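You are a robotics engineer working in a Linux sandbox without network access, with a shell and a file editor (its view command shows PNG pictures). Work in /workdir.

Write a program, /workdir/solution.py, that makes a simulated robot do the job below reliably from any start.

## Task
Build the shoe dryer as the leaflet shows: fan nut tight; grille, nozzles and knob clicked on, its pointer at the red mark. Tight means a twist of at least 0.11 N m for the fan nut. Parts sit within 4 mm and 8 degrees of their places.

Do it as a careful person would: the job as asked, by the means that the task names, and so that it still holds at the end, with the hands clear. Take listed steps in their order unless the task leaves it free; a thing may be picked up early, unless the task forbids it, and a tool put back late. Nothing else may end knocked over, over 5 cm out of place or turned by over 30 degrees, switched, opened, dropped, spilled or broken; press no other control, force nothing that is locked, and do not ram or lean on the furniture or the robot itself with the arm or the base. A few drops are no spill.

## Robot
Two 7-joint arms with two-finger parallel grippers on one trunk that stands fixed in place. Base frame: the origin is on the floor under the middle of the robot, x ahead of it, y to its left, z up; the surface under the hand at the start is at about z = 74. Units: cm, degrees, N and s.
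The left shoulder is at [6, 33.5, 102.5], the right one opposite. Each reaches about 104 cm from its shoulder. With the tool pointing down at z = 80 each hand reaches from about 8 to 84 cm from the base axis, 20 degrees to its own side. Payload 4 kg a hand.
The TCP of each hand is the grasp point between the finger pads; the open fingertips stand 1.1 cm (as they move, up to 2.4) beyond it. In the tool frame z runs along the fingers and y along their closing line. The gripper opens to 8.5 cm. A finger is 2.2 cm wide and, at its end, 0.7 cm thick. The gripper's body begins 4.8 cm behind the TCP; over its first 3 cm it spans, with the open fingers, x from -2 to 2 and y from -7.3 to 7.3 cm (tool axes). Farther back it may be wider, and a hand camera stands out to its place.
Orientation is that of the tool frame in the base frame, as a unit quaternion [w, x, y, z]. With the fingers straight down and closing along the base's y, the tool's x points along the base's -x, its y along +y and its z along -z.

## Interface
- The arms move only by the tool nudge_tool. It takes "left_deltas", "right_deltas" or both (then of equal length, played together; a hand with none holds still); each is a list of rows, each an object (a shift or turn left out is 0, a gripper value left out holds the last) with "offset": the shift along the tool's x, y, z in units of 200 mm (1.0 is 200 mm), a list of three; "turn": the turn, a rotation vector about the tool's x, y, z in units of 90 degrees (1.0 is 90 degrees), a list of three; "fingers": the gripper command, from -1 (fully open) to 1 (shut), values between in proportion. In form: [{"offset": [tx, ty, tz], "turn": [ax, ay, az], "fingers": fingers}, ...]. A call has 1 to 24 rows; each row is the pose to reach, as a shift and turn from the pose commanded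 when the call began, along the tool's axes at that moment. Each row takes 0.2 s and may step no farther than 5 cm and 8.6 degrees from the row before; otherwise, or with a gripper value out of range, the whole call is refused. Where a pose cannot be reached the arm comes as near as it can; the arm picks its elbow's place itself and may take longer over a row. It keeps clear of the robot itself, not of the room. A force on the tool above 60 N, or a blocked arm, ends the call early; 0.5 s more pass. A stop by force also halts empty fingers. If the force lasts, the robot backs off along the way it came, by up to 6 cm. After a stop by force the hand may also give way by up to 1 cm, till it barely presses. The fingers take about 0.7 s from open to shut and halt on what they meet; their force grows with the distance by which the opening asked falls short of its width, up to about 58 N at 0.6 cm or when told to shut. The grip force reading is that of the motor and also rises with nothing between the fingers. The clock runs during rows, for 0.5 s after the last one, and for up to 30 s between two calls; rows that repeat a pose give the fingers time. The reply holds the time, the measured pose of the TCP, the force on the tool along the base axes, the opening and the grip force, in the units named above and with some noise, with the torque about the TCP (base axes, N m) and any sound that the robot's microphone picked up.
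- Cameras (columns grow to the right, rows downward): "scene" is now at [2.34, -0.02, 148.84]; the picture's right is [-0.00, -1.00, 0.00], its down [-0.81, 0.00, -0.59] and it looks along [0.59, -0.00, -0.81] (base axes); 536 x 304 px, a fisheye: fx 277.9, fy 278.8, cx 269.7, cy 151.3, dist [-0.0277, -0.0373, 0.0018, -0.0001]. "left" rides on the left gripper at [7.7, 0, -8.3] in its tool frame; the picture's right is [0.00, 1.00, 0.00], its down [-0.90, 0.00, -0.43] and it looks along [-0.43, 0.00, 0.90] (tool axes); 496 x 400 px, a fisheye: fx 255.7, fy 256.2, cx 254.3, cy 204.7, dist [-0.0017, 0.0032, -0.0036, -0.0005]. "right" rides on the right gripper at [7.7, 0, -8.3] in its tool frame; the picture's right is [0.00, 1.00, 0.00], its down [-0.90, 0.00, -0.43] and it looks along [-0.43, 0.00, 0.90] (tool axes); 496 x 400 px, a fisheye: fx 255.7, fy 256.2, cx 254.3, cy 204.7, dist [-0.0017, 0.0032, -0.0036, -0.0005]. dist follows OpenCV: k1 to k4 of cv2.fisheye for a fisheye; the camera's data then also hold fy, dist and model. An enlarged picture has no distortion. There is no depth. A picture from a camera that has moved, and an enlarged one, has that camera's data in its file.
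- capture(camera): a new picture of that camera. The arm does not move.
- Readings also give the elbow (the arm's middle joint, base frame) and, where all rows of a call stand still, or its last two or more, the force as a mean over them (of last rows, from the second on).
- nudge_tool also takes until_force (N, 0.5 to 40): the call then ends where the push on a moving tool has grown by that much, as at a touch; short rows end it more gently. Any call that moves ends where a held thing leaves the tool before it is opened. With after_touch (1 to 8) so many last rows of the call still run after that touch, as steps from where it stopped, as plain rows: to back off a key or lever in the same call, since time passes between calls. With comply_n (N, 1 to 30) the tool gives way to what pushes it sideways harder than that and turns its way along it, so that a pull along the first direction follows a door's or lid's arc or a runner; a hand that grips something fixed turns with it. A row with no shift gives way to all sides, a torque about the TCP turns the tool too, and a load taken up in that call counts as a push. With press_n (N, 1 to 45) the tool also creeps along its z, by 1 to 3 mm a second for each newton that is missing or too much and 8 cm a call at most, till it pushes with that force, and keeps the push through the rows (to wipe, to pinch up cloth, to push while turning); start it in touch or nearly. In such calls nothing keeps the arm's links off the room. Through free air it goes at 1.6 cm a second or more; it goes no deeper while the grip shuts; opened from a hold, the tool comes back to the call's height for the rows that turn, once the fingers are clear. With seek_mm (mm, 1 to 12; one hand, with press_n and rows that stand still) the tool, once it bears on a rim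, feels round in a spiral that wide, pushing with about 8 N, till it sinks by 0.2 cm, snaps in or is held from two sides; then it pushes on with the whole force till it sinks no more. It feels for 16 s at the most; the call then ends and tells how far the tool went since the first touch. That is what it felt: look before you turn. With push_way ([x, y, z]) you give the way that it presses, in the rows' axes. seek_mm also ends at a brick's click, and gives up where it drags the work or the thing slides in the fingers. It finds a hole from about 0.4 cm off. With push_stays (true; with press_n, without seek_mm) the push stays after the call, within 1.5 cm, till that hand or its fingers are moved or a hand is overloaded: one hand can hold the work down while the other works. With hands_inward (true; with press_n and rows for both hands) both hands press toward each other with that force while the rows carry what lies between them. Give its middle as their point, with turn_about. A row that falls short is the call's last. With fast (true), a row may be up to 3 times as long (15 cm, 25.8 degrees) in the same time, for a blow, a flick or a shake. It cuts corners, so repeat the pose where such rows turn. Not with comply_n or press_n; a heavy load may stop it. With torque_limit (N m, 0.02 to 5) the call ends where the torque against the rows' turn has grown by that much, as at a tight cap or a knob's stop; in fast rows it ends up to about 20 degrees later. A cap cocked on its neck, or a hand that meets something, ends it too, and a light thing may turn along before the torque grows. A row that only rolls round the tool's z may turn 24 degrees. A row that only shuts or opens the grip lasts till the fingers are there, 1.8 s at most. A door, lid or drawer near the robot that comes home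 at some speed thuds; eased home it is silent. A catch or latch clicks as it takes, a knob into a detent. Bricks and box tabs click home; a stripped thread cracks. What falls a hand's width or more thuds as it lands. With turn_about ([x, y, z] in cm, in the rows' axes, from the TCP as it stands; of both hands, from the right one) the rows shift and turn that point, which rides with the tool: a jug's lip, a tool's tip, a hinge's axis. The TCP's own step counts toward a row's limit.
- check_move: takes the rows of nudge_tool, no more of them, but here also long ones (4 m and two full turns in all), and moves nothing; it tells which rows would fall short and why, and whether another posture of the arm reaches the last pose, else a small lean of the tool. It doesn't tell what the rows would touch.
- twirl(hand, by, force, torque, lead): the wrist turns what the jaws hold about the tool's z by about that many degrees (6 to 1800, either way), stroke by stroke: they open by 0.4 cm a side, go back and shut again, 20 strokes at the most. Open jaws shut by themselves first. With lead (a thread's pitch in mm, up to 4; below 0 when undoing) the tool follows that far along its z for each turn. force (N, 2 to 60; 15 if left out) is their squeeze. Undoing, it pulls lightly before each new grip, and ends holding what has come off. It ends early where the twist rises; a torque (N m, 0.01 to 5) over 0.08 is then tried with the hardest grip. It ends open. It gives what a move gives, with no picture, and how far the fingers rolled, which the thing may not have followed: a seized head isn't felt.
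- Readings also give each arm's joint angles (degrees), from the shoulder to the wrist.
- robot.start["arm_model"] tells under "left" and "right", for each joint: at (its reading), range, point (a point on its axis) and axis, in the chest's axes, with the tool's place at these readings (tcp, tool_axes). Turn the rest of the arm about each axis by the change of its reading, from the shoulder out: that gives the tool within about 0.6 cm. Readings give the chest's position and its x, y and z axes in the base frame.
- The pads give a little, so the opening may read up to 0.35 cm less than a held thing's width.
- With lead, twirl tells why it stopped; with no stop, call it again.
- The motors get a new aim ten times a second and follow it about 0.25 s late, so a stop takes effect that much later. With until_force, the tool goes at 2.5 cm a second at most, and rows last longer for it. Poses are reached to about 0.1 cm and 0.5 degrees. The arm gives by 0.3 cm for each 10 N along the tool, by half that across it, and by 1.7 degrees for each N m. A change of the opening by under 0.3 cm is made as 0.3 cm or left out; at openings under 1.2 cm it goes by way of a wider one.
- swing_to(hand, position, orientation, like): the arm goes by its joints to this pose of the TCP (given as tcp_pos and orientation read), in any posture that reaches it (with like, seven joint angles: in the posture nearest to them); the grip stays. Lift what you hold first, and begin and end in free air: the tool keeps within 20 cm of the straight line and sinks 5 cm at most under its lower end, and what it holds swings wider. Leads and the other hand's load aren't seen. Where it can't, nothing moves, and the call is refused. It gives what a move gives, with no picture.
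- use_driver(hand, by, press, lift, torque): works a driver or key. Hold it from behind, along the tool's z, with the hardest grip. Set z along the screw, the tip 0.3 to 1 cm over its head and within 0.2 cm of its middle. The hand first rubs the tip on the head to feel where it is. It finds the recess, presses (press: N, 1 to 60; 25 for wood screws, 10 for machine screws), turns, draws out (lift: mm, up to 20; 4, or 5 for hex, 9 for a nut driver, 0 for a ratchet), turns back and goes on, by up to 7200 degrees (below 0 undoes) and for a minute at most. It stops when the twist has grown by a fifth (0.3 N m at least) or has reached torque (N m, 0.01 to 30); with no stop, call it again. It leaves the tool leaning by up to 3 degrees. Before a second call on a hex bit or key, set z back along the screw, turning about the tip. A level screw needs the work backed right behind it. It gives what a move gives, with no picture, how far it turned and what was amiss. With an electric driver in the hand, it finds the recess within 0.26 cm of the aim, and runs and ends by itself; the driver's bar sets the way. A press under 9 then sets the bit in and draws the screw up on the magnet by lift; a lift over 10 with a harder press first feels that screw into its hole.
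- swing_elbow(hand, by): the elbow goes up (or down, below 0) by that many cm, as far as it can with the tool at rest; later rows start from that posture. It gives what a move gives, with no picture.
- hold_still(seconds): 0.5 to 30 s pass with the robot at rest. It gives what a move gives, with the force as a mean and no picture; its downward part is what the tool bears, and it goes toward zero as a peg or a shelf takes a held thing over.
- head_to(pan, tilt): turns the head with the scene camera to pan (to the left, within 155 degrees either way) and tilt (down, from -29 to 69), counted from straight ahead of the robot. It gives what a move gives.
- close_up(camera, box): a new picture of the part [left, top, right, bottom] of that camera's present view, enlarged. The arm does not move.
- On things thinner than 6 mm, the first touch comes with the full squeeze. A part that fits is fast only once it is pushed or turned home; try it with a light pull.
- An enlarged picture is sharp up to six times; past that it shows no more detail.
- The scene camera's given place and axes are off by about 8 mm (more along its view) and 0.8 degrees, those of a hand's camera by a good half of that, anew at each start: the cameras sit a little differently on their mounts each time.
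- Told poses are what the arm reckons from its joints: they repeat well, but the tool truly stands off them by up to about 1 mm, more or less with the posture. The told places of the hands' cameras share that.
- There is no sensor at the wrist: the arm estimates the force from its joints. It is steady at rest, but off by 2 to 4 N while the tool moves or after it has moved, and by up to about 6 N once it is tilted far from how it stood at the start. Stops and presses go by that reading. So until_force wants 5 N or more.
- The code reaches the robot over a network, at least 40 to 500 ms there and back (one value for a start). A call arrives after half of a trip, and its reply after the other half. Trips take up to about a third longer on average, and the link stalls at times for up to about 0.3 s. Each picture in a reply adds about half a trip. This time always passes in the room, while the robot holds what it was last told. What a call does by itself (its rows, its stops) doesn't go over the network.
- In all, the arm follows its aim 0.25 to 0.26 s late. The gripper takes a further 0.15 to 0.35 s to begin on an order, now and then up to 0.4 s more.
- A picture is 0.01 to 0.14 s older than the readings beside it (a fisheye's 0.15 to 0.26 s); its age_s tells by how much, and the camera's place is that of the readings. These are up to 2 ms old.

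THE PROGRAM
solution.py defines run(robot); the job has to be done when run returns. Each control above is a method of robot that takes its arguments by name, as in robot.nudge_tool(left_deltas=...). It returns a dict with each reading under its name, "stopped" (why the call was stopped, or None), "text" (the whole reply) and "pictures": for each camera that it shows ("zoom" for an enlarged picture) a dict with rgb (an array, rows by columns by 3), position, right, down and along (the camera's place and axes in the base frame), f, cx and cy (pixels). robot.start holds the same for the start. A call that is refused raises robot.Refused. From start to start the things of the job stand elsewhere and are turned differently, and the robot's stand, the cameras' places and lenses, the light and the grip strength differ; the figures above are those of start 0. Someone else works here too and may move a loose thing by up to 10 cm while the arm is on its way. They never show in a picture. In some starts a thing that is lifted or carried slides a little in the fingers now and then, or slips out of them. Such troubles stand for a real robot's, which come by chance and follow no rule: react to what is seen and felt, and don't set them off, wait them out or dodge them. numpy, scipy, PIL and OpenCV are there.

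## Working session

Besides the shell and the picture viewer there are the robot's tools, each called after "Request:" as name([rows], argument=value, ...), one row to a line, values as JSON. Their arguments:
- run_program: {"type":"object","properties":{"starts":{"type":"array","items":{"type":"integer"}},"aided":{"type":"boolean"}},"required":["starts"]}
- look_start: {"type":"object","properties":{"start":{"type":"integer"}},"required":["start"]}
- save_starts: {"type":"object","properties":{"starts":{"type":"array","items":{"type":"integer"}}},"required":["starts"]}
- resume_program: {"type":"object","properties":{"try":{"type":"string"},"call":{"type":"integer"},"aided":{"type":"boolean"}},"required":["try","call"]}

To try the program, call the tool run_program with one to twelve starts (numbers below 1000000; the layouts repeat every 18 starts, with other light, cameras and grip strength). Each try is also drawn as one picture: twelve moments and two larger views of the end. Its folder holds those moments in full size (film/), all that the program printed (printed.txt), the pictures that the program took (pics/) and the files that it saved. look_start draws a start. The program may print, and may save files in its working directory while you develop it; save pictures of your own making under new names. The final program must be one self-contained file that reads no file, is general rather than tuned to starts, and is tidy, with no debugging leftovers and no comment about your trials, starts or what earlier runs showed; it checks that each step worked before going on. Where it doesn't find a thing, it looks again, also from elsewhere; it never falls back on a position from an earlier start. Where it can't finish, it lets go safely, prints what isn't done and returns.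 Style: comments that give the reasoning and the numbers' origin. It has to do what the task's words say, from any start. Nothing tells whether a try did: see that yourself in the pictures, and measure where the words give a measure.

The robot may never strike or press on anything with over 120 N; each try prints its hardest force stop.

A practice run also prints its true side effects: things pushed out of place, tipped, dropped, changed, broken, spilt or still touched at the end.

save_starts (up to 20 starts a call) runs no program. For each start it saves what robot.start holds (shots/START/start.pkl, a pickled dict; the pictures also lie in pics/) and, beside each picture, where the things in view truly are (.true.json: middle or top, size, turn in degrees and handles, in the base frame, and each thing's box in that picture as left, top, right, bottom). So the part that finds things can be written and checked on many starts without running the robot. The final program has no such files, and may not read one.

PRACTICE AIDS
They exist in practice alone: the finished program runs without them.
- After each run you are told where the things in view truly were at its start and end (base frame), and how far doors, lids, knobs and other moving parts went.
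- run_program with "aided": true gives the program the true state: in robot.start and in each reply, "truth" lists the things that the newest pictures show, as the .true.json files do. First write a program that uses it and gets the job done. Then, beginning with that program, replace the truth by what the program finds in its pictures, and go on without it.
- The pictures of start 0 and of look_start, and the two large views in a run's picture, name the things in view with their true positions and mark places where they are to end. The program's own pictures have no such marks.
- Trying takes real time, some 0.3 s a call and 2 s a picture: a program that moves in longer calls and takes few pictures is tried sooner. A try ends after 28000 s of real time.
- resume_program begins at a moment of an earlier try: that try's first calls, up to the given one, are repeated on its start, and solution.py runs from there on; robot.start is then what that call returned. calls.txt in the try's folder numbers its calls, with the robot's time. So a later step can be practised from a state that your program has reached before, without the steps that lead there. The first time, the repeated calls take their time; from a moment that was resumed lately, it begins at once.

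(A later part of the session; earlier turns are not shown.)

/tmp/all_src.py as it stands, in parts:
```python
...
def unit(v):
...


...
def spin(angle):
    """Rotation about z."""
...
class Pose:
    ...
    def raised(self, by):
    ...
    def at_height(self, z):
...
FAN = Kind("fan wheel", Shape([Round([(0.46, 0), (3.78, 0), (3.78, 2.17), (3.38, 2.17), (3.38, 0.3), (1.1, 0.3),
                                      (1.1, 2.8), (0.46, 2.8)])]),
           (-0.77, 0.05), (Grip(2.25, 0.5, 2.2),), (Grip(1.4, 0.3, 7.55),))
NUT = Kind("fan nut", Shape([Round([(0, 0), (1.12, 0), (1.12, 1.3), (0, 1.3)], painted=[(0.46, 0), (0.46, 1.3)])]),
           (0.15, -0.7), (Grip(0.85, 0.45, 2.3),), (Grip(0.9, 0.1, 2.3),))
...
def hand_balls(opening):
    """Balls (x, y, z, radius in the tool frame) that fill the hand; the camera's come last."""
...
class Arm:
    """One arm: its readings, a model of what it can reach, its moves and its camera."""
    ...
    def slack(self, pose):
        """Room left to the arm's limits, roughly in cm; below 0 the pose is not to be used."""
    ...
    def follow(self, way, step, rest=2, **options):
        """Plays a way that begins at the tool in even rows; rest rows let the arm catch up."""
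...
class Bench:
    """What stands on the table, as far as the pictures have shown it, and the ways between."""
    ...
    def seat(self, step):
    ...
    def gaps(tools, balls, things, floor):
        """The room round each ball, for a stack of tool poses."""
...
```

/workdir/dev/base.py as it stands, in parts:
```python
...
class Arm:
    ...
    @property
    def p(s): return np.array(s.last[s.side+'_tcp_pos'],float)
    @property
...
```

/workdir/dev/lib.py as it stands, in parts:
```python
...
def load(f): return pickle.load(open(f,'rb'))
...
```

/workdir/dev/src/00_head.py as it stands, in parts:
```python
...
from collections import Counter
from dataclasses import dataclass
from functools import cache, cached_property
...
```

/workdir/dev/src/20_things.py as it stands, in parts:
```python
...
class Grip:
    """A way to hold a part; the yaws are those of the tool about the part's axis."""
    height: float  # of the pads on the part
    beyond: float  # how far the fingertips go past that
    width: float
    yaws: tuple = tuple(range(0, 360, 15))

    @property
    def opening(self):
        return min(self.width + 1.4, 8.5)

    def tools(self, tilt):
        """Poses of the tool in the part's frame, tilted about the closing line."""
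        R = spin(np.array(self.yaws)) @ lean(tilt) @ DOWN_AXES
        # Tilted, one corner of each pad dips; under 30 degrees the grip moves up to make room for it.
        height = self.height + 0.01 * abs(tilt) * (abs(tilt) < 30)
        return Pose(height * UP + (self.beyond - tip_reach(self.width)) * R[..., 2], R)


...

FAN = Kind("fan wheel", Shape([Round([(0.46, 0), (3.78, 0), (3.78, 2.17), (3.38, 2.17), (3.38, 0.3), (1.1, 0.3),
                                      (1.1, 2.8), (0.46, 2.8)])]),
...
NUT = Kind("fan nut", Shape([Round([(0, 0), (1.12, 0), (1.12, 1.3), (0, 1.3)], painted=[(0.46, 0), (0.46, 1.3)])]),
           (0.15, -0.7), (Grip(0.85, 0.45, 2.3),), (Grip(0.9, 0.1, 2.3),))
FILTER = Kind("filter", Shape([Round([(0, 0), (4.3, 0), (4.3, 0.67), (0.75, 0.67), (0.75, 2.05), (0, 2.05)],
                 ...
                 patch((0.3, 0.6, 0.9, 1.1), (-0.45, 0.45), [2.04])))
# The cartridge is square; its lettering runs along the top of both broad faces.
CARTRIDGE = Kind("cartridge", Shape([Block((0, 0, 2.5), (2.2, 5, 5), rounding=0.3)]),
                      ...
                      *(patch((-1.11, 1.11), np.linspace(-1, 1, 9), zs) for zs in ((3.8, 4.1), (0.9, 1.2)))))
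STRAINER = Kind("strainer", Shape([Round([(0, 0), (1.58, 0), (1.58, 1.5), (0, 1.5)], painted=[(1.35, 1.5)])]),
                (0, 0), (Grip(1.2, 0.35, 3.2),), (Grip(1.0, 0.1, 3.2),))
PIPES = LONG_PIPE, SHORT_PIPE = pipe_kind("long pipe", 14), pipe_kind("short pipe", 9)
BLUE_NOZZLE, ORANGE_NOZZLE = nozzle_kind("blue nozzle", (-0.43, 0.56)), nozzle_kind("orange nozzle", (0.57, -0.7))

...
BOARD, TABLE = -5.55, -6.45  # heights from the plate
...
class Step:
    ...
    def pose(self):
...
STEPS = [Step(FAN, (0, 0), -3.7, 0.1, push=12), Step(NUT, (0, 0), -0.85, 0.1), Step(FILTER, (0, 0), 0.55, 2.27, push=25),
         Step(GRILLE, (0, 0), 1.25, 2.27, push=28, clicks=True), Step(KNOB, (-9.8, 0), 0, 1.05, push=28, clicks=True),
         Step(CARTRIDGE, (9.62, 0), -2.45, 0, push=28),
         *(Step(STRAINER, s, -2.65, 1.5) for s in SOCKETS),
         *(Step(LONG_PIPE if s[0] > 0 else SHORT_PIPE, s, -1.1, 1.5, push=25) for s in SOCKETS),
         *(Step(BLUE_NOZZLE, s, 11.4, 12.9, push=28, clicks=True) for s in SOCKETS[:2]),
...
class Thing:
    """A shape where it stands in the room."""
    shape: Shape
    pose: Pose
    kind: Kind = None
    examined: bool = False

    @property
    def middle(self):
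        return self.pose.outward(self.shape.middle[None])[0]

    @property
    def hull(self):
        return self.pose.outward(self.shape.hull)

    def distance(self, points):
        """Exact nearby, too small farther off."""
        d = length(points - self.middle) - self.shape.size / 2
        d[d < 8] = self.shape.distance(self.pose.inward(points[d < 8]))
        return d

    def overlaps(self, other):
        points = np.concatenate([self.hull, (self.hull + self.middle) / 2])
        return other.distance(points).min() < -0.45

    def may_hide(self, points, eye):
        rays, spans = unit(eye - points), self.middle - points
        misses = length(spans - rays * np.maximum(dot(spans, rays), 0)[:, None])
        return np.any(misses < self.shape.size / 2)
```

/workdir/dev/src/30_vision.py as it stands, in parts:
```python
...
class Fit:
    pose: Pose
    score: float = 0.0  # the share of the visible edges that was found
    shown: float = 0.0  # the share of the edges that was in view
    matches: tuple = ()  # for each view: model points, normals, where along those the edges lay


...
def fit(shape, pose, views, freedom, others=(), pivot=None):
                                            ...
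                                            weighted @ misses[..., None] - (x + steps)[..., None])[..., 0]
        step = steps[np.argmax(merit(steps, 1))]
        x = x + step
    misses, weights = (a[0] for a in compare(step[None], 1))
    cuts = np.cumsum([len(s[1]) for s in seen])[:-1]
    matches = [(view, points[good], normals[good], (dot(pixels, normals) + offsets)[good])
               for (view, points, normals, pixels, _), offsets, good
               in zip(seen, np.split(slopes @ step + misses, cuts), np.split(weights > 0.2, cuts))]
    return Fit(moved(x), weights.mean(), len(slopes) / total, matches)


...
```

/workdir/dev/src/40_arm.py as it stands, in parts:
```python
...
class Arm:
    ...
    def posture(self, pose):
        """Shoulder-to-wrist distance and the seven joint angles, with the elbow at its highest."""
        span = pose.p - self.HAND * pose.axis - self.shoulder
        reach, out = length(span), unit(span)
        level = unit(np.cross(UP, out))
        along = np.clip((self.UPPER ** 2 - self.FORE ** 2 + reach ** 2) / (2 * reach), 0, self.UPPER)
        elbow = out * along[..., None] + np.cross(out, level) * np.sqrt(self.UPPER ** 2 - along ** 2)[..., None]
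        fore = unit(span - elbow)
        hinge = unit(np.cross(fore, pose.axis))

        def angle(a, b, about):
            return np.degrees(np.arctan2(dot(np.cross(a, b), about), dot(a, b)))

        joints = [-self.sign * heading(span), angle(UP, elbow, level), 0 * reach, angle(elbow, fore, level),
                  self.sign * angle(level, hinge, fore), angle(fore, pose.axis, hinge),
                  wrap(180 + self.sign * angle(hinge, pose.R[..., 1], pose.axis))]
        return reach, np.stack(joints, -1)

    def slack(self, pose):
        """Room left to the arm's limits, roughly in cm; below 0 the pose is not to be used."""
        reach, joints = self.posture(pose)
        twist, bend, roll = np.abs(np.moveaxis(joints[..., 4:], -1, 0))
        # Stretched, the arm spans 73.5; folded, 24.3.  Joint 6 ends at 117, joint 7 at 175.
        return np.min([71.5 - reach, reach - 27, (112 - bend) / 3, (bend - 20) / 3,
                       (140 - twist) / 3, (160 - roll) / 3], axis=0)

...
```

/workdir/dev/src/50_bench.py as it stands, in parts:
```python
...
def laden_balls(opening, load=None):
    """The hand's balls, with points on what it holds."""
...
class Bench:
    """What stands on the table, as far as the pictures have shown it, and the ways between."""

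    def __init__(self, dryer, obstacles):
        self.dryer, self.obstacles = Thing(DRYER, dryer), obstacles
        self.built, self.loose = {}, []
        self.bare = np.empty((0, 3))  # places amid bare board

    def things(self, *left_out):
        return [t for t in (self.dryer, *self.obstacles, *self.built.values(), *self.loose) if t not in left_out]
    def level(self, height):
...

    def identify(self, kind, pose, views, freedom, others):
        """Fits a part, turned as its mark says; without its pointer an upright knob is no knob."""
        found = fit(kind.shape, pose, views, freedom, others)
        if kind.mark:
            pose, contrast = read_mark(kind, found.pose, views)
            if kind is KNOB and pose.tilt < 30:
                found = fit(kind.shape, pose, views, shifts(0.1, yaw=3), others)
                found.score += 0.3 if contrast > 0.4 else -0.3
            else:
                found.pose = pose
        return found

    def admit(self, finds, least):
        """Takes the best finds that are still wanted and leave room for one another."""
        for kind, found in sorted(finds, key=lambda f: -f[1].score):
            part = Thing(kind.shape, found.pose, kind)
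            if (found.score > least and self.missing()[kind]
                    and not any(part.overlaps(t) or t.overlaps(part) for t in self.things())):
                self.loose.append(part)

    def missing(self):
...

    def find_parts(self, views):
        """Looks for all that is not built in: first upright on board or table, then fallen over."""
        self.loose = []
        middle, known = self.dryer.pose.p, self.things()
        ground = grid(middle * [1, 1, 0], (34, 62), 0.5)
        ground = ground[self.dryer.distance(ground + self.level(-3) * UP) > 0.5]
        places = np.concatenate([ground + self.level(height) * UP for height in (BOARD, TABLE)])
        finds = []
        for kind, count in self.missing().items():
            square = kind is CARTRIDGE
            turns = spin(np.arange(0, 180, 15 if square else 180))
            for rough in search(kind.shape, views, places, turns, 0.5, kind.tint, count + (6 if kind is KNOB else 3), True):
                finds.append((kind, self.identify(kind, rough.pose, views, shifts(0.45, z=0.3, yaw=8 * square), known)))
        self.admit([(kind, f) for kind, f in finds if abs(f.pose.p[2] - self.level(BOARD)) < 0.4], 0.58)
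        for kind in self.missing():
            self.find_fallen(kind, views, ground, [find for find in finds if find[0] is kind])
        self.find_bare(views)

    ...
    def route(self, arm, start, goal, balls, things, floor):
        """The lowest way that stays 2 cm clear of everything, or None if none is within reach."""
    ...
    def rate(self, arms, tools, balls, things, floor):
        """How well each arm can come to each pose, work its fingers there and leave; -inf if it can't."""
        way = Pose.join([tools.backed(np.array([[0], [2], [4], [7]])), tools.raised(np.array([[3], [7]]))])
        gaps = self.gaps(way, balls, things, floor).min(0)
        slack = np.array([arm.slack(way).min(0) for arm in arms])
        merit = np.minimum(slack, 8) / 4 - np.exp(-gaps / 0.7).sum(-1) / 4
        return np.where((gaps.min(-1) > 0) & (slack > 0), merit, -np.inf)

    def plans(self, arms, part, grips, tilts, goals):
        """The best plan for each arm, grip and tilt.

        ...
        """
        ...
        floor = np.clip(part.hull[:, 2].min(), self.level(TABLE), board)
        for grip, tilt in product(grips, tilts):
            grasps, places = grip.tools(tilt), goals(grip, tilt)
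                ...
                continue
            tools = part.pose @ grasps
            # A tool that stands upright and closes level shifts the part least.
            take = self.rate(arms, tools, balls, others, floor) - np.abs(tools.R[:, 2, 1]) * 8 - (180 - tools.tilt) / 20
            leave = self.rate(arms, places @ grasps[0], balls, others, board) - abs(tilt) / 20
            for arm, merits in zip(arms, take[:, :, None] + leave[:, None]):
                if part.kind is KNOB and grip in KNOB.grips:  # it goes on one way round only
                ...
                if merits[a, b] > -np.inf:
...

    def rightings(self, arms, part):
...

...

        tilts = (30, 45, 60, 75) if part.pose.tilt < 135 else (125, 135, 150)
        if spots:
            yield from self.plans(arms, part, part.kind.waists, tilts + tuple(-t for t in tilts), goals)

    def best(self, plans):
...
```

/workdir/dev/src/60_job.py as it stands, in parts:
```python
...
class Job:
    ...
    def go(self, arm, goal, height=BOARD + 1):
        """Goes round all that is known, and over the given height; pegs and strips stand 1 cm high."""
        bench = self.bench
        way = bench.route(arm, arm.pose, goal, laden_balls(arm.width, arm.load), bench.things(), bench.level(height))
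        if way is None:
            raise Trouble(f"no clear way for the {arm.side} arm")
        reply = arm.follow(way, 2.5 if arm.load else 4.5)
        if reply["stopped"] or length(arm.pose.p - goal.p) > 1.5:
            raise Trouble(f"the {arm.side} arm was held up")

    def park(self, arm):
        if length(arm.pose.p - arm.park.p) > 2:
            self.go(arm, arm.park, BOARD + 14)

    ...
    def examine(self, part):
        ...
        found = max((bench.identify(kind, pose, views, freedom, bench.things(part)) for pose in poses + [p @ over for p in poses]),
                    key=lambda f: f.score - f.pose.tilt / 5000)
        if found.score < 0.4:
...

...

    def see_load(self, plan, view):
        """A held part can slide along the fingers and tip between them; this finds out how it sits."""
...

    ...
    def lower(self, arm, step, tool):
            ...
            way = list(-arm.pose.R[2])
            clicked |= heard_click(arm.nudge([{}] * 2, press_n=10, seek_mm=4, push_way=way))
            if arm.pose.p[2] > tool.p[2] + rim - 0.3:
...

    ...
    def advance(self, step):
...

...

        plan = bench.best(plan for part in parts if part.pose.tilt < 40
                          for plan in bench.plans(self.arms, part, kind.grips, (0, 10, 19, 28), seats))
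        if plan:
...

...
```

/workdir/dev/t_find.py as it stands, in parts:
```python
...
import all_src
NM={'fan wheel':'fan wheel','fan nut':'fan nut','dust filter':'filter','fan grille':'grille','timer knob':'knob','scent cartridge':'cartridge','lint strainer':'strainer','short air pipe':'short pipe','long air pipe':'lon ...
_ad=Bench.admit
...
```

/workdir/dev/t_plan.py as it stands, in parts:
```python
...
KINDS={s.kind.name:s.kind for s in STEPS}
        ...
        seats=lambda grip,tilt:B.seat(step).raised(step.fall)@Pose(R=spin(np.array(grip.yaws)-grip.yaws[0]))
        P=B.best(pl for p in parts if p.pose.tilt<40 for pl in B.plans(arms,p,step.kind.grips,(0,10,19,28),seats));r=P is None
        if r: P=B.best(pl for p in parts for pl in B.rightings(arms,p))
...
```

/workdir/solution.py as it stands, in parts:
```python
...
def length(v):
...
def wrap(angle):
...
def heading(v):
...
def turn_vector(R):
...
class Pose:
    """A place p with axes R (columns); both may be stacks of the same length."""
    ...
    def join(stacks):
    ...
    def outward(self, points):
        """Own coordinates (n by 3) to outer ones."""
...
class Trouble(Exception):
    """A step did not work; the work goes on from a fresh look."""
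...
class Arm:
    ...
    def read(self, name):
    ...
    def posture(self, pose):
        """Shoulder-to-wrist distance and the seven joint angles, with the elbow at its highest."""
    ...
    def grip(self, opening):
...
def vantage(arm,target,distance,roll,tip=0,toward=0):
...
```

```bash
cd /workdir/dev/src; python3 - <<'E'
p='30_vision.py';s=open(p).read()
s=s.replace('''    matches: tuple = ()  # for each view: model points, normals, where along those the edges lay
''','''    count: int = 0  # of edge points in view
    matches: tuple = ()  # for each view: model points, normals, where along those the edges lay

    @property
    def support(self):
        """Edges found beyond chance, which gives about 0.3: this ranks rival readings of one thing."""
        return (self.score - 0.3) * self.count
''').replace("len(slopes) / total, matches)","len(slopes) / total, len(slopes), matches)")
open(p,'w').write(s)
p='20_things.py';s=open(p).read()
s=s.replace('''    yaws: tuple = tuple(range(0, 360, 15))
''','''    yaws: tuple = tuple(range(0, 360, 15))
    tilts: tuple = (0, 10, 19, 28)  # a tilted tool reaches farther
''')
s=s.replace("(Grip(0.85, 0.45, 2.3),)","(Grip(0.85, 0.45, 2.3, tilts=(0,)),)")
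open(p,'w').write(s)
p='50_bench.py';s=open(p).read()
s=s.replace("key=lambda f: -f[1].score","key=lambda f: -f[1].support")
s=s.replace('''        merit = np.minimum(slack, 8) / 4 - np.exp(-gaps / 0.7).sum(-1) / 4
''','''        rolls = np.array([arm.posture(tools)[1][:, 6] for arm in arms])
        tilts = 180 - tools.tilt
        # Wanted: reach to spare, room round the hand, an easy wrist, an upright tool that closes level.
        merit = (np.minimum(slack, 6) / 4 - np.exp(-gaps / 0.7).sum(-1) / 3 - (rolls / 180) ** 2
                 - tilts / 25 - (tilts / 45) ** 2 - 8 * np.abs(tools.R[:, 2, 1]))
''')
s=s.replace('''            tools = part.pose @ grasps
            # A tool that stands upright and closes level shifts the part least.
            take = self.rate(arms, tools, balls, others, floor) - np.abs(tools.R[:, 2, 1]) * 8 - (180 - tools.tilt) / 20
            leave = self.rate(arms, places @ grasps[0], balls, others, board) - abs(tilt) / 20
''','''            take = self.rate(arms, part.pose @ grasps, balls, others, floor)
            leave = self.rate(arms, places @ grasps[0], balls, others, board)
''')
s=s.replace("def plans(self, arms, part, grips, tilts, goals):","def plans(self, arms, part, grips, goals):")
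s=s.replace("for grip, tilt in product(grips, tilts):","for grip, tilt in ((grip, tilt) for grip in grips for tilt in grip.tilts):")
s=s.replace('''        if spots:
            yield from self.plans(arms, part, part.kind.waists, tilts + tuple(-t for t in tilts), goals)
''','''        grips = [replace(grip, tilts=tilts + tuple(-t for t in tilts)) for grip in part.kind.waists]
        return self.plans(arms, part, grips if spots else [], goals)
''')
open(p,'w').write(s)
p='00_head.py';s=open(p).read()
s=s.replace("import dataclass","import dataclass, replace")
open(p,'w').write(s)
p='60_job.py';s=open(p).read()
s=s.replace("kind.grips, (0, 10, 19, 28), seats)","kind.grips, seats)")
s=s.replace("key=lambda f: f.score - f.pose.tilt / 5000)","key=lambda f: f.support * (1 - f.pose.tilt / 2000))")
s=s.replace('''        bench = self.bench
        way = bench.route(arm, arm.pose, goal, laden_balls(arm.width, arm.load), bench.things(), bench.level(height))
        if way is None:
            raise Trouble(f"no clear way for the {arm.side} arm")
        reply = arm.follow(way, 2.5 if arm.load else 4.5)
''','''        bench = self.bench
        room = laden_balls(arm.width, arm.load), bench.things(), bench.level(height)
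        hubs = (arm.vantage(bench.dryer.pose.p, 35, roll) for roll in (0, 90, -90))
        for stops in ([arm.pose, goal], *([arm.pose, hub, goal] for hub in (*hubs, arm.park))):
            legs = [bench.route(arm, start, end, *room) for start, end in zip(stops, stops[1:])]
            if all(legs):
                break
        else:
            raise Trouble(f"no clear way for the {arm.side} arm")
        reply = arm.follow(Pose.join(legs), 2.5 if arm.load else 4.5)
''')
open(p,'w').write(s)
E
cd /workdir; sed -i 's/step.kind.grips,(0,10,19,28),seats/step.kind.grips,seats/' dev/t_plan.py
cat > dev/hooks.py <<'E'


# ======== development hooks (never in the final file)
import pickle,sys,traceback,time as _time
_log=open('log.txt','w');_S={'truth':[],'clock':0,'rec':[],'n':0,'npic':0}
_NM={'fan wheel':'fan wheel','fan nut':'fan nut','filter':'dust filter','grille':'fan grille','knob':'timer knob','cartridge':'scent cartridge','strainer':'lint strainer','short pipe':'short air pipe','long pipe':'long air pipe','blue nozzle':'blue shoe nozzle','orange nozzle':'orange shoe nozzle'}
def L(*a): print(f"[{_S['n']} {_S['clock']:.0f}s]",*a,file=_log,flush=True)
def _r(v,k=2): return np.round(v,k).tolist()
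def _true(kind,pose):
    m=pose.outward(kind.shape.middle[None])[0]
    c=[t for t in _S['truth'] if t['name']==_NM[kind.name]]
    if not c: return ''
    t=min(c,key=lambda t:length(m-t['centre']))
    return f"err{_r(m-t['centre'])} truetilt {t['tilt']}"+(f" dyaw {wrap(heading(pose.R[:,0])-t['yaw']-90):.0f}" if kind.mark else '')
class _Rec:
    def __init__(s,robot): s.r=robot;s.start=robot.start;s.Refused=robot.Refused
    def __getattr__(s,name):
        def f(**k):
            try: rep=getattr(s.r,name)(**k)
            except s.r.Refused as e:
                _S['rec'].append((name,k,str(e)));L('REFUSED',name,e);raise
            _S['n']+=1;_S['clock']=rep.get('clock',_S['clock'])
            if rep.get('truth'): _S['truth']=rep['truth']
            q=dict(rep);q['pictures']={c:{x:y for x,y in p.items() if x!='rgb'} for c,p in (rep.get('pictures') or {}).items()}
            _S['rec'].append((name,k,q))
            extra=[l for l in rep['text'].split('\n') if l.startswith(('heard','stopped','seek','felt','fingers rolled','press'))]
            if rep['stopped'] or extra:
                side=k.get('hand') or ('left' if 'left_deltas' in k else 'right')
                L('   ',name,{x:y for x,y in k.items() if 'deltas' not in x and x!='push_way'},'z',rep[side+'_tcp_pos'][2],'F',rep[side+'_contact_force'],' / '.join(x[:110] for x in extra) or rep['stopped'])
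            return rep
        return f
_KS={s.kind.shape:s.kind for s in STEPS}
_fit=fit
def fit(shape,pose,views,freedom,others=(),pivot=None):
    f=_fit(shape,pose,views,freedom,others,pivot);who=sys._getframe(1).f_code.co_name
    if who in('pick','see_load','aim','inspect','refined') or who=='identify' and len(views)<5:
        k=_KS.get(shape)
        L('  fit',who,k.name if k else 'dryer',f'score {f.score:.2f} shown {f.shown:.2f} n {f.count} moved',_r(f.pose.p-pose.p),_r(turn_vector(f.pose.R@pose.R.T),1),_true(k,f.pose) if k else _r(f.pose.p))
    return f
def _wrap(cls,name,before=None,after=None):
    g=getattr(cls,name)
    def f(*a,**k):
        if before: before(*a,**k)
        try: r=g(*a,**k)
        except Trouble as e:
            if name in('advance','begin','survey'): L('TROUBLE',type(e).__name__,e,[x.name for x in traceback.extract_tb(e.__traceback__) if x.name!='f'])
            raise
        if after: after(r,*a,**k)
        return r
    setattr(cls,name,f)
_wrap(Job,'advance',lambda j,s:L('== step',STEPS.index(s),s.kind.name))
_wrap(Job,'pick',lambda j,p:L(' plan',p.arm.side,f'tilt {180-p.grasp.tilt:.0f} merit {p.merit:.1f} from',_r(p.part.pose.p,1),f'ptilt {p.part.pose.tilt:.0f} to',_r(p.goal.p,1)),lambda r,j,p:L('  gripped',p.arm.width))
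_wrap(Job,'lower',None,lambda r,j,a,s,t:L(f'  lowered gap {a.pose.p[2]-t.p[2]:.2f} xy',_r((a.pose.p-t.p)[:2]),'click',r))
_wrap(Arm,'lean_on',None,lambda r,a,fl,fo:L(f'  leaned gap {a.pose.p[2]-fl:.2f} click',r,'lastF',_S['rec'][-2][2][a.side+'_contact_force']))
_wrap(Job,'inspect',None,lambda r,j,a,s,p:L(f'  proud {r:.2f}'))
_wrap(Job,'examine',lambda j,p:L(' examine',p.kind.name,_r(p.middle,1),f'tilt {p.pose.tilt:.0f}'),lambda r,j,p:L(' examined',_r(p.middle,1),f'tilt {p.pose.tilt:.0f}',_true(p.kind,p.pose)))
_wrap(Bench,'find_parts',None,lambda r,b,v:L('survey: missing',[k.name for k in b.missing()],'dryer',_r(b.dryer.pose.p),_r(heading(b.dryer.pose.R[:,0])),'odd',[(p.kind.name,_r(p.middle,1),round(float(p.pose.tilt)),_true(p.kind,p.pose)) for p in b.loose if p.pose.tilt>1 or abs(p.pose.p[2]-b.level(BOARD))>.4]))
_run=run
def run(robot):
    t=_time.time()
    try: _run(_Rec(robot))
    except Exception:
        L(traceback.format_exc());print(traceback.format_exc()[-400:])
    L('end real',round(_time.time()-t))
    st=dict(robot.start);st['pictures']={c:{x:y for x,y in p.items() if x!='rgb'} for c,p in st['pictures'].items()}
    pickle.dump((st,_S['rec']),open('rec.pkl','wb'))
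E
cat > dev/mk.sh <<'E'
#!/bin/bash
# mk.sh [extra dev files...]: builds solution.py
cd /workdir; cat dev/src/*.py "$@" > solution.py; python3 -m pyflakes solution.py 2>/dev/null | head; python3 -c "import ast;ast.parse(open('solution.py').read())"; wc -l solution.py
E
chmod +x dev/mk.sh; dev/mk.sh dev/hooks.py; python3 dev/t_find.py 11 | grep -o "[a-z]* [0-9.]*[^,]*tilt[^,]*";  python3 dev/t_plan.py 11 13 3; python3 - <<'E'
import pickle;d=pickle.load(open('/workdir/shots/0/start.pkl','rb'));print(d['text'][:300]);print(list(d))
E
```

```text
1531 solution.py
 orang 0.75[55.  36.6 77.5] tilt91 hd-91
11 5s fan :r0(-5,3)m-6 fan :r0(-31,3)m-4 filt:r0(6,3)m0 gril:r0(-23,3)m2 knob:r0(7,103)m1 cart:r10(120,-27)m1 stra:r0(11,1)m-0 stra:l10(123,5)m-1 stra:l10(131,-5)m-1 stra:l0(-13,-4)m-0 long:l28(-75,8)m-1 long:l10(2,5)m1 shor:l10(-6,-5)m2 shor:l0(27,-4)m2 blue:r10(20,1)m1 blue:l19(105,6)m0 oran:l10(-75,-5)m1 RIGHT oran:l45(35,134)m-4 oran:l0(-4,-4)m2
13 6s fan :r0(14,5)m-6 RIGHT fan :r30(-19,-13)m-3 RIGHT fan :r30(-9,-13)m-3 RIGHT fan :r30(-9,-13)m-3 filt:l0(5,-5)m1 gril:r0(5,5)m2 knob:l10(37,81)m-1 cart:l0(55,-30)m2 stra:r0(-1,4)m-0 stra:l0(-7,-6)m-1 stra:r10(-5,-86)m-1 stra:l10(148,-96)m-2 long:l10(0,7)m2 long:l0(-3,-6)m3 shor:l0(-70,-5)m3 RIGHT shor:l75(13,146)m-6 shor:l0(-7,0)m3 NOWAY1 blue:r10(7,4)m1 blue:l0(-67,-6)m2 oran:l0(3,-5)m2 oran:l0(-3,0)m2
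3 5s fan :r0(14,7)m-7 fan :r0(-9,7)m-4 filt:l10(-1,5)m1 gril:r10(15,8)m1 knob:r0(-91,-14)m0 cart:l10(89,-27)m1 stra:r19(5,5)m-2 stra:l0(-8,1)m-0 stra:l0(-17,6)m-0 stra:l0(3,-3)m-0 long:l19(0,-1)m1 long:l10(3,2)m2 shor:l0(-6,6)m3 shor:l0(-64,-3)m3 blue:l19(105,-1)m-0 blue:l10(-81,2)m1 oran:l0(4,6)m2 oran:l0(3,12)m2
clock: 0.0
left_tcp_pos: [43.94, 13.58, 105.28]
left_orientation: [0.001, 0.0, 1.0, -0.001]
left_contact_force: [0.0, 0.0, 0.0]
left_moment: [0.0, 0.0, 0.0]
left_grip_width: 8.53
left_grasp_force: 0.0
left_joint angles: [-0.7, 20.7, -39.7, 84.8, 13.3, 79.1, 140.4]
left_elbow: [20.49, 33.88, 142.0]
r
['stopped', 'text', 'clock', 'left_tcp_pos', 'left_orientation', 'left_contact_force', 'left_moment', 'left_grip_width', 'left_grasp_force', 'left_joint angles', 'left_elbow', 'right_tcp_pos', 'right_orientation', 'right_contact_force', 'right_moment', 'right_grip_width', 'right_grasp_force', 'right_joint angles', 'right_elbow', 'chest position', 'chest axes', 'head pan, tilt', 'pictures', 'arm_model']
```

```bash
cd /workdir; wc -l dev/src/*; cat > /tmp/a.py <<'E'
import sys;sys.argv=['x'];exec(open('/workdir/dev/t_plan.py').read())
bp,bR,L,bare=load(f'/tmp/bench13.pkl')
B=Bench(Pose(bp,bR),[]);B.loose=[Thing(KINDS[n].shape,Pose(p,R),KINDS[n]) for n,p,R in L]
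arms=[Arm(None,x,dict(st)) for x in('left','right')]
fan=[p for p in B.loose if p.kind is FAN][0];B.loose.remove(fan);fan.pose=B.seat(STEPS[0]);B.built[STEPS[0]]=fan
nut=[p for p in B.loose if p.kind is NUT][0];nut.pose=nut.pose.at_height(B.level(BOARD))
g=NUT.grips[0];G=g.tools(0);balls=np.r_[hand_balls(g.opening),hand_balls(g.width+.3)]
print(B.rate(arms,nut.pose@G,balls,B.things(nut),B.level(BOARD)).round(1))
print(B.rate(arms,B.seat(STEPS[1])@G,balls,B.things(nut),B.level(BOARD)).round(1))
print(B.gaps(B.seat(STEPS[1])@G,balls,B.things(nut),B.level(BOARD)).min(0).round(2))
seats=lambda grip,tilt:B.seat(STEPS[1])@Pose(R=spin(np.array(grip.yaws)))
P=list(B.plans(arms,nut,NUT.grips,seats));print(P)
P=P[0];a=P.arm;s,e=[(p@P.grasp).raised(3) for p in(nut.pose,P.goal)];w=a.way(s,e);print(a.slack(w).round(1),a.posture(w)[1][::5].round())
E
python3 /tmp/a.py 2>&1 | cut -c1-250 | grep -v "^\[Plan"
```

```text
   17 dev/src/00_head.py
  232 dev/src/10_geometry.py
  167 dev/src/20_things.py
  289 dev/src/30_vision.py
  184 dev/src/40_arm.py
  229 dev/src/50_bench.py
  347 dev/src/60_job.py
 1465 total
[[-inf -inf -inf -inf -inf -inf -inf -inf -inf -inf -inf -inf -inf -inf
  -inf -inf -inf -inf -inf -inf -inf -inf -inf -inf]
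 [-inf -inf -inf -inf -inf -inf -inf -inf -inf -inf -inf -inf -inf -inf
  -inf -inf -inf -inf -inf -inf -inf -inf -inf -inf]]
[[-3.3 -3.  -2.9 -2.8 -2.7 -2.6 -2.6 -2.5 -2.5 -2.5 -2.5 -2.5 -2.5 -2.6
  -2.6 -2.7 -2.8 -2.9 -3.  -3.1 -4.4 -inf -inf -4.7]
 [-3.1 -4.3 -inf -inf -inf -3.4 -3.  -2.9 -2.8 -2.7 -2.6 -2.6 -2.5 -2.5
  -2.5 -2.5 -2.5 -2.5 -2.6 -2.6 -2.7 -2.8 -2.9 -3. ]]
[ 0.53  0.53  0.42  0.42  1.27  1.27  1.33  1.33  1.07  1.63  2.08  3.3
  2.7   0.53  0.53  0.42  0.42  1.27  1.27  1.33  1.33  1.07  1.63  2.08
  3.3   2.7   3.77  6.35  9.94 14.68  6.3  11.3  10.58 10.58  6.27  4.99
  0.63  0.63  0.32  0.32  1.17  1.17  1.86  1.86  1.34  1.64  2.13  3.3
  2.84  0.63  0.63  0.32  0.32  1.17  1.17  1.86  1.86  1.34  1.64  2.13
  3.3   2.84  3.77  6.35  9.94 14.68  6.3  11.3  10.58 10.58  6.27  4.99]
[]
Traceback (most recent call last):
  File "/tmp/a.py", line 13, in <module>
    P=P[0];a=P.arm;s,e=[(p@P.grasp).raised(3) for p in(nut.pose,P.goal)];w=a.way(s,e);print(a.slack(w).round(1),a.posture(w)[1][::5].round())
      ~^^^
IndexError: list index out of range
```

```bash
cd /workdir; python3 - <<'E'
p='dev/src/40_arm.py';s=open(p).read()
s=s.replace('''        hinge = unit(np.cross(fore, pose.axis))
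''','''        hinge = np.cross(fore, pose.axis)
        hinge = unit(hinge + level * 2 * np.maximum(0.45 - length(hinge), 0)[..., None])  # a straight wrist need not twist
''')
s=s.replace("(112 - bend) / 3, (bend - 20) / 3,\n","(112 - bend) / 3, 1 + bend / 8,\n")
open(p,'w').write(s)
E
python3 dev/t_plan.py 13 2 12 6; dev/mk.sh dev/hooks.py
```

```text
13 5s fan :r0(14,5)m-6 fan :r0(-37,5)m-4 filt:l0(5,-5)m1 gril:r0(5,5)m2 knob:r0(21,-33)m0 cart:l0(55,-30)m2 stra:r0(-1,4)m-0 stra:l0(-7,-6)m-0 stra:l0(-22,-5)m-1 stra:l0(10,0)m-1 long:l10(0,7)m2 long:l0(-3,-6)m3 shor:l0(-70,-5)m3 RIGHT shor:l75(13,146)m-6 shor:l0(-7,0)m3 blue:r10(7,4)m1 blue:l0(-67,-6)m2 oran:l0(3,-5)m2 oran:l0(-3,0)m2
2 5s fan :r0(14,5)m-6 fan :r0(-2,5)m-4 filt:r0(-3,5)m1 gril:r0(1,5)m2 knob:r0(94,-78)m-0 cart:l0(65,-30)m2 stra:r0(-1,3)m-0 stra:l0(-10,-6)m-0 stra:l0(-22,-5)m-1 stra:l0(10,0)m-1 long:l10(-3,7)m2 long:l0(-3,-6)m3 shor:l0(5,-5)m3 shor:l0(-71,0)m3 blue:r10(7,4)m1 blue:l0(-68,-6)m2 oran:l0(2,-5)m2 oran:l0(-3,0)m2
12 5s fan :r0(6,-6)m-6 fan :r0(-32,-6)m-4 filt:l0(5,5)m1 gril:r0(7,-6)m2 knob:r0(-49,-14)m1 cart:r0(-73,-31)m1 stra:r0(1,-7)m0 stra:l0(14,4)m-1 stra:l0(44,7)m-1 stra:l10(-135,89)m-2 long:l10(-6,3)m1 long:l0(7,4)m3 shor:l0(-1,7)m3 shor:l0(-61,-6)m3 blue:r0(23,-7)m2 blue:l0(-74,4)m2 oran:l0(-4,7)m2 oran:l0(5,-6)m2
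6 5s fan :r0(19,-6)m-6 fan :l0(4,5)m-4 filt:r0(4,-6)m1 gril:r0(6,-6)m2 knob:r0(-21,107)m0 cart:r0(-72,-31)m1 stra:r0(1,-7)m0 stra:r10(-21,7)m-0 stra:l0(-19,7)m-1 stra:l0(14,-6)m-1 long:l10(10,3)m1 long:l0(7,4)m3 shor:l0(-0,7)m3 shor:l0(-61,-6)m3 blue:r0(23,-7)m2 blue:l0(-74,4)m2 oran:l0(-4,7)m2 oran:l0(5,-6)m2
1532 solution.py
```

Request:
run_program(starts=[0,2,3,7,12,13], aided=true)

```text
start 0: the program ran to its end; ended at 1160 s after 520 calls; force stops 0; side effects: none; picture: runs/014_start0/film.png
truly, at the start (base frame, cm): fan wheel middle [65.2, -33.7, 76.3], turned -180.0 degrees; dust filter middle [54.5, -31.0, 75.9], turned -90.0 degrees; scent cartridge middle [41.8, -28.1, 77.4], turned 73.0 degrees; lint strainer middle [47.5, 14.0, 75.6], turned -90.0 degrees; long air pipe middle [67.5, 35.0, 81.9], turned -90.0 degrees; lint strainer middle [47.5, 21.0, 75.6], turned -90.0 degrees; long air pipe middle [67.5, 21.0, 81.9], turned -90.0 degrees; lint strainer middle [47.5, 28.0, 75.6], turned -90.0 degrees; short air pipe middle [67.5, 14.0, 79.4], turned -90.0 degrees; lint strainer middle [47.5, 35.0, 75.6], turned -90.0 degrees; short air pipe middle [67.5, 28.0, 79.4], turned -90.0 degrees; fan nut middle [37.8, -40.0, 75.5], turned -140.0 degrees; fan grille middle [64.5, -46.7, 76.7], turned -111.0 degrees; timer knob middle [46.8, -44.6, 75.9], turned 7.0 degrees; blue shoe nozzle middle [57.0, 14.0, 78.0], turned -90.0 degrees; blue shoe nozzle middle [57.0, 29.0, 78.0], turned -90.0 degrees
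truly, at the end (base frame, cm): fan wheel middle [59.1, -7.0, 78.2], turned -150.0 degrees; dust filter middle [59.1, -6.9, 82.1], turned -62.0 degrees; scent cartridge middle [68.7, -6.9, 80.4], turned 90.0 degrees; lint strainer middle [67.5, -17.8, 78.6], turned -135.0 degrees; long air pipe middle [67.5, 35.0, 81.9], turned -90.0 degrees; lint strainer middle [67.5, 3.8, 78.6], turned 148.0 degrees; long air pipe middle [67.5, 21.0, 81.9], turned -90.0 degrees; lint strainer middle [50.6, -17.8, 78.6], turned -16.0 degrees; short air pipe middle [67.5, 14.0, 79.4], turned -90.0 degrees; lint strainer middle [50.7, -17.8, 80.1], turned -7.0 degrees; short air pipe middle [67.5, 28.0, 79.4], turned -90.0 degrees; fan nut middle [59.1, -7.0, 80.3], turned -89.0 degrees; fan grille middle [59.1, -7.0, 83.6], turned -67.0 degrees; timer knob middle [49.3, -7.0, 81.5], turned -91.0 degrees; blue shoe nozzle middle [57.0, 14.0, 78.0], turned -90.0 degrees; blue shoe nozzle middle [57.0, 29.0, 78.0], turned -90.0 degrees
the strainer stands 3.4 cm proud; looking again
the strainer stands 1.8 cm proud; looking again
no strainer can be gripped; looking again
the strainer is not where it was seen; looking again
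no strainer can be gripped; looking again
no strainer can be gripped; looking again
no strainer can be gripped; looking again
no strainer can be gripped; looking again
Stopped: the strainer could not be fitted.  Not fitted: strainer, strainer, long pipe, long pipe, short pipe, short pipe, blue nozzle, blue nozzle, orange nozzle, orange nozzle.

start 2: the program ran to its end; ended at 1208 s after 461 calls; force stops 0; side effects: none; picture: runs/014_start2/film.png
truly, at the start (base frame, cm): fan wheel middle [55.9, -19.5, 76.3], turned 153.0 degrees; dust filter middle [44.5, -21.0, 75.9], turned -90.0 degrees; scent cartridge middle [27.1, -16.9, 77.4], turned 139.0 degrees; lint strainer middle [37.5, 24.0, 75.6], turned -90.0 degrees; long air pipe middle [57.5, 45.0, 81.9], turned -90.0 degrees; lint strainer middle [37.5, 31.0, 75.6], turned -90.0 degrees; long air pipe middle [57.5, 31.0, 81.9], turned -90.0 degrees; lint strainer middle [37.5, 38.0, 75.6], turned -90.0 degrees; short air pipe middle [57.5, 24.0, 79.4], turned -90.0 degrees; lint strainer middle [37.5, 45.0, 75.6], turned -90.0 degrees; short air pipe middle [57.5, 38.0, 79.4], turned -90.0 degrees; fan nut middle [37.7, -32.1, 75.5], turned 24.0 degrees; fan grille middle [55.5, -34.5, 76.7], turned -90.0 degrees; timer knob middle [33.2, -39.8, 75.9], turned 26.0 degrees; blue shoe nozzle middle [47.0, 24.0, 78.0], turned -90.0 degrees; blue shoe nozzle middle [47.0, 39.0, 78.0], turned -90.0 degrees
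truly, at the end (base frame, cm): fan wheel middle [49.1, 2.9, 78.2], turned 167.0 degrees; dust filter middle [49.0, 2.9, 82.0], turned -45.0 degrees; scent cartridge middle [58.6, 2.8, 80.4], turned -90.0 degrees; lint strainer middle [57.5, -7.9, 78.6], turned -129.0 degrees; long air pipe middle [57.5, 45.0, 81.9], turned -90.0 degrees; lint strainer middle [40.5, 13.7, 78.6], turned -106.0 degrees; long air pipe middle [57.5, 31.0, 81.9], turned -90.0 degrees; lint strainer middle [40.6, -7.8, 78.6], turned -165.0 degrees; short air pipe middle [57.5, 24.0, 79.4], turned -90.0 degrees; lint strainer middle [57.5, 13.7, 78.6], turned -138.0 degrees; short air pipe middle [57.5, 38.0, 79.4], turned -90.0 degrees; fan nut middle [49.0, 2.9, 80.3], turned -10.0 degrees; fan grille middle [49.0, 2.9, 83.6], turned -45.0 degrees; timer knob middle [39.2, 2.9, 81.5], turned -91.0 degrees; blue shoe nozzle middle [47.0, 24.0, 78.0], turned -90.0 degrees; blue shoe nozzle middle [47.0, 39.0, 78.0], turned -90.0 degrees
the strainer stands 0.3 cm proud; looking again
no strainer can be gripped; looking again
no strainer can be gripped; looking again
no strainer can be gripped; looking again
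no strainer can be gripped; looking again
no strainer can be gripped; looking again
no strainer can be gripped; looking again
no strainer can be gripped; looking again
Stopped: the strainer could not be fitted.  Not fitted: strainer, long pipe, long pipe, short pipe, short pipe, blue nozzle, blue nozzle, orange nozzle, orange nozzle.

start 3: the program ran to its end; ended at 1303 s after 589 calls; force stops 0; side effects: none; picture: runs/014_start3/film.png
truly, at the start (base frame, cm): fan wheel middle [68.7, -15.5, 76.3], turned -179.0 degrees; dust filter middle [54.5, -16.0, 75.9], turned -90.0 degrees; scent cartridge middle [42.2, -13.0, 77.4], turned 142.0 degrees; lint strainer middle [47.5, 29.0, 75.6], turned -90.0 degrees; long air pipe middle [67.5, 50.0, 81.9], turned -90.0 degrees; lint strainer middle [47.5, 36.0, 75.6], turned -90.0 degrees; long air pipe middle [67.5, 36.0, 81.9], turned -90.0 degrees; lint strainer middle [47.5, 43.0, 75.6], turned -90.0 degrees; short air pipe middle [67.5, 29.0, 79.4], turned -90.0 degrees; lint strainer middle [47.5, 50.0, 75.6], turned -90.0 degrees; short air pipe middle [67.5, 43.0, 79.4], turned -90.0 degrees; fan nut middle [57.2, -25.7, 75.5], turned -116.0 degrees; fan grille middle [65.5, -29.5, 76.7], turned -90.0 degrees; timer knob middle [48.7, -33.0, 75.9], turned 151.0 degrees; blue shoe nozzle middle [57.0, 29.0, 78.0], turned -90.0 degrees; blue shoe nozzle middle [57.0, 44.0, 78.0], turned -90.0 degrees
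truly, at the end (base frame, cm): fan wheel middle [59.1, 8.0, 78.2], turned -161.0 degrees; dust filter middle [59.1, 8.0, 82.1], turned -73.0 degrees; scent cartridge middle [68.8, 8.0, 80.8], turned -90.0 degrees; lint strainer middle [67.5, -2.8, 78.6], turned -135.0 degrees; long air pipe middle [67.5, 50.0, 81.9], turned -90.0 degrees; lint strainer middle [67.5, 18.9, 81.6], turned -104.0 degrees; long air pipe middle [67.5, 36.0, 81.9], turned -90.0 degrees; lint strainer middle [67.5, 18.9, 80.1], turned -141.0 degrees; short air pipe middle [67.5, 29.0, 79.4], turned -90.0 degrees; lint strainer middle [67.5, 18.9, 78.6], turned -134.0 degrees; short air pipe middle [67.5, 43.0, 79.4], turned -90.0 degrees; fan nut middle [59.1, 8.0, 80.3], turned -80.0 degrees; fan grille middle [59.1, 8.0, 83.6], turned -56.0 degrees; timer knob middle [49.3, 8.0, 81.5], turned -92.0 degrees; blue shoe nozzle middle [57.0, 29.0, 78.0], turned -90.0 degrees; blue shoe nozzle middle [57.0, 44.0, 78.0], turned -90.0 degrees
the grille is not where it was seen; looking again
the strainer stands 0.8 cm proud; looking again
the strainer stands 1.6 cm proud; looking again
the strainer stands 3.1 cm proud; looking again
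the strainer is not where it was seen; looking again
no strainer can be gripped; looking again
no strainer can be gripped; looking again
no strainer can be gripped; looking again
no strainer can be gripped; looking again
Stopped: the strainer could not be fitted.  Not fitted: strainer, strainer, strainer, long pipe, long pipe, short pipe, short pipe, blue nozzle, blue nozzle, orange nozzle, orange nozzle.

start 7: the program ran to its end; ended at 1023 s after 308 calls; force stops 0; side effects: none; picture: runs/014_start7/film.png
truly, at the start (base frame, cm): fan wheel middle [58.2, -35.8, 76.3], turned -34.0 degrees; dust filter middle [34.1, -44.4, 75.9], turned -78.0 degrees; scent cartridge middle [33.3, -32.1, 77.4], turned 82.0 degrees; lint strainer middle [42.5, 9.0, 75.6], turned -90.0 degrees; long air pipe middle [62.5, 30.0, 81.9], turned -90.0 degrees; lint strainer middle [42.5, 16.0, 75.6], turned -90.0 degrees; long air pipe middle [62.5, 16.0, 81.9], turned -90.0 degrees; lint strainer middle [42.5, 23.0, 75.6], turned -90.0 degrees; short air pipe middle [62.5, 9.0, 79.4], turned -90.0 degrees; lint strainer middle [42.5, 30.0, 75.6], turned -90.0 degrees; short air pipe middle [62.5, 23.0, 79.4], turned -90.0 degrees; fan nut middle [47.0, -33.7, 75.5], turned -144.0 degrees; fan grille middle [60.5, -49.5, 76.7], turned -90.0 degrees; timer knob middle [42.9, -51.9, 75.9], turned 39.0 degrees; blue shoe nozzle middle [52.0, 9.0, 78.0], turned -90.0 degrees; blue shoe nozzle middle [52.0, 24.0, 78.0], turned -90.0 degrees
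truly, at the end (base frame, cm): fan wheel middle [54.0, -12.0, 78.2], turned -3.0 degrees; dust filter middle [34.1, -44.4, 75.9], turned -78.0 degrees; scent cartridge middle [33.3, -32.1, 77.4], turned 82.0 degrees; lint strainer middle [42.5, 9.0, 75.6], turned -90.0 degrees; long air pipe middle [62.5, 30.0, 81.9], turned -90.0 degrees; lint strainer middle [42.5, 16.0, 75.6], turned -90.0 degrees; long air pipe middle [62.5, 16.0, 81.9], turned -90.0 degrees; lint strainer middle [42.5, 23.0, 75.6], turned -90.0 degrees; short air pipe middle [62.5, 9.0, 79.4], turned -90.0 degrees; lint strainer middle [42.5, 30.0, 75.6], turned -90.0 degrees; short air pipe middle [62.5, 23.0, 79.4], turned -90.0 degrees; fan nut middle [54.0, -11.9, 80.3], turned 89.0 degrees; fan grille middle [60.5, -49.5, 76.7], turned -90.0 degrees; timer knob middle [42.9, -51.9, 75.9], turned 39.0 degrees; blue shoe nozzle middle [52.0, 9.0, 78.0], turned -90.0 degrees; blue shoe nozzle middle [52.0, 24.0, 78.0], turned -90.0 degrees
the fan nut stands 0.4 cm proud; looking again
the fan nut is not where it was seen; looking again
the fan nut is not where it was seen; looking again
the fan nut is not where it was seen; looking again
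the fan nut is not where it was seen; looking again
the fan nut is not where it was seen; looking again
the fan nut is not where it was seen; looking again
no fan nut is to be seen; looking again
Stopped: the fan nut could not be fitted.  Not fitted: fan nut, filter, grille, knob, cartridge, strainer, strainer, strainer, strainer, long pipe, long pipe, short pipe, short pipe, blue nozzle, blue nozzle, orange nozzle, orange nozzle.

start 12: the program ran to its end; ended at 1603 s after 628 calls; force stops 0; side effects: none; picture: runs/014_start12/film.png
truly, at the start (base frame, cm): fan wheel middle [55.3, -26.0, 76.3], turned 33.0 degrees; dust filter middle [27.8, -25.4, 75.9], turned 54.0 degrees; scent cartridge middle [36.0, -34.9, 77.4], turned 14.0 degrees; lint strainer middle [37.5, 19.0, 75.6], turned -90.0 degrees; long air pipe middle [54.1, 42.6, 81.9], turned 58.0 degrees; lint strainer middle [61.0, 42.5, 75.6], turned 117.0 degrees; long air pipe middle [57.5, 26.0, 81.9], turned -90.0 degrees; lint strainer middle [37.5, 33.0, 75.6], turned -90.0 degrees; short air pipe middle [57.5, 19.0, 79.4], turned -90.0 degrees; lint strainer middle [39.8, 42.1, 75.6], turned -99.0 degrees; short air pipe middle [57.5, 33.0, 79.4], turned -90.0 degrees; fan nut middle [37.8, -41.0, 75.5], turned -145.0 degrees; fan grille middle [55.5, -39.5, 76.7], turned -90.0 degrees; timer knob middle [46.4, -46.2, 75.9], turned 174.0 degrees; blue shoe nozzle middle [47.0, 19.0, 78.0], turned -90.0 degrees; blue shoe nozzle middle [47.0, 34.0, 78.0], turned -90.0 degrees
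truly, at the end (base frame, cm): fan wheel middle [48.8, -2.2, 78.2], turned 51.0 degrees; dust filter middle [49.0, -2.2, 82.1], turned 145.0 degrees; scent cartridge middle [58.5, -1.9, 80.4], turned 91.0 degrees; lint strainer middle [57.6, -12.9, 78.6], turned -134.0 degrees; long air pipe middle [57.6, -12.9, 86.4], turned 1.0 degrees; lint strainer middle [40.2, 8.4, 78.6], turned -125.0 degrees; long air pipe middle [57.2, 8.8, 86.4], turned -107.0 degrees; lint strainer middle [57.2, 8.7, 78.6], turned -104.0 degrees; short air pipe middle [40.2, 8.4, 83.9], turned -165.0 degrees; lint strainer middle [40.7, -13.2, 78.6], turned -135.0 degrees; short air pipe middle [40.6, -13.1, 83.9], turned -149.0 degrees; fan nut middle [48.9, -2.2, 80.3], turned -63.0 degrees; fan grille middle [48.9, -2.2, 83.6], turned -59.0 degrees; timer knob middle [39.1, -2.4, 81.5], turned -91.0 degrees; blue shoe nozzle middle [57.6, -12.9, 95.0], turned -147.0 degrees; blue shoe nozzle middle [57.2, 8.7, 95.0], turned 163.0 degrees
the filter stands 0.3 cm proud; looking again
the filter stands 0.4 cm proud; looking again
no strainer can be gripped; looking again
the orange nozzle stands 0.3 cm proud; looking again
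the left arm was held up; looking again
Stopped: the left arm was held up.  Not fitted: orange nozzle, orange nozzle.

start 13: the program ran to its end; ended at 1251 s after 469 calls; force stops 0; side effects: none; picture: runs/014_start13/film.png
truly, at the start (base frame, cm): fan wheel middle [57.0, -19.4, 76.3], turned 95.0 degrees; dust filter middle [28.0, -27.6, 75.9], turned -114.0 degrees; scent cartridge middle [31.1, -16.0, 77.4], turned -27.0 degrees; lint strainer middle [37.5, 24.0, 75.6], turned -90.0 degrees; long air pipe middle [53.6, 46.4, 81.9], turned 81.0 degrees; lint strainer middle [37.5, 31.0, 75.6], turned -90.0 degrees; long air pipe middle [57.5, 31.0, 81.9], turned -90.0 degrees; lint strainer middle [37.5, 38.0, 75.6], turned -90.0 degrees; short air pipe middle [57.5, 24.0, 79.4], turned -90.0 degrees; lint strainer middle [37.3, 46.9, 75.6], turned -1.0 degrees; short air pipe middle [67.9, 47.1, 75.8], turned -87.0 degrees; fan nut middle [37.5, -37.8, 75.5], turned -80.0 degrees; fan grille middle [54.1, -37.6, 76.7], turned 68.0 degrees; timer knob middle [37.4, -31.9, 75.9], turned -82.0 degrees; blue shoe nozzle middle [47.0, 24.0, 78.0], turned -90.0 degrees; blue shoe nozzle middle [47.0, 39.0, 78.0], turned -90.0 degrees
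truly, at the end (base frame, cm): fan wheel middle [49.1, 3.0, 78.2], turned 112.0 degrees; dust filter middle [49.1, 3.0, 82.0], turned -90.0 degrees; scent cartridge middle [58.8, 2.9, 80.4], turned 90.0 degrees; lint strainer middle [57.6, -7.7, 78.6], turned -120.0 degrees; long air pipe middle [53.6, 46.4, 81.9], turned 81.0 degrees; lint strainer middle [40.5, 13.9, 78.6], turned -108.0 degrees; long air pipe middle [57.5, 31.0, 81.9], turned -90.0 degrees; lint strainer middle [40.6, -7.8, 78.6], turned -165.0 degrees; short air pipe middle [57.5, 24.0, 79.4], turned -90.0 degrees; lint strainer middle [57.6, 13.8, 78.6], turned -46.0 degrees; short air pipe middle [68.0, 47.1, 75.8], turned -87.0 degrees; fan nut middle [49.1, 3.0, 80.3], turned 13.0 degrees; fan grille middle [49.1, 3.0, 83.6], turned 113.0 degrees; timer knob middle [39.3, 3.1, 81.5], turned -89.0 degrees; blue shoe nozzle middle [47.0, 24.0, 78.0], turned -90.0 degrees; blue shoe nozzle middle [47.0, 39.0, 78.0], turned -90.0 degrees
the strainer stands 0.6 cm proud; looking again
no strainer can be gripped; looking again
no strainer can be gripped; looking again
no strainer can be gripped; looking again
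no strainer can be gripped; looking again
no strainer can be gripped; looking again
no strainer can be gripped; looking again
no strainer can be gripped; looking again
Stopped: the strainer could not be fitted.  Not fitted: strainer, long pipe, long pipe, short pipe, short pipe, blue nozzle, blue nozzle, orange nozzle, orange nozzle.
```

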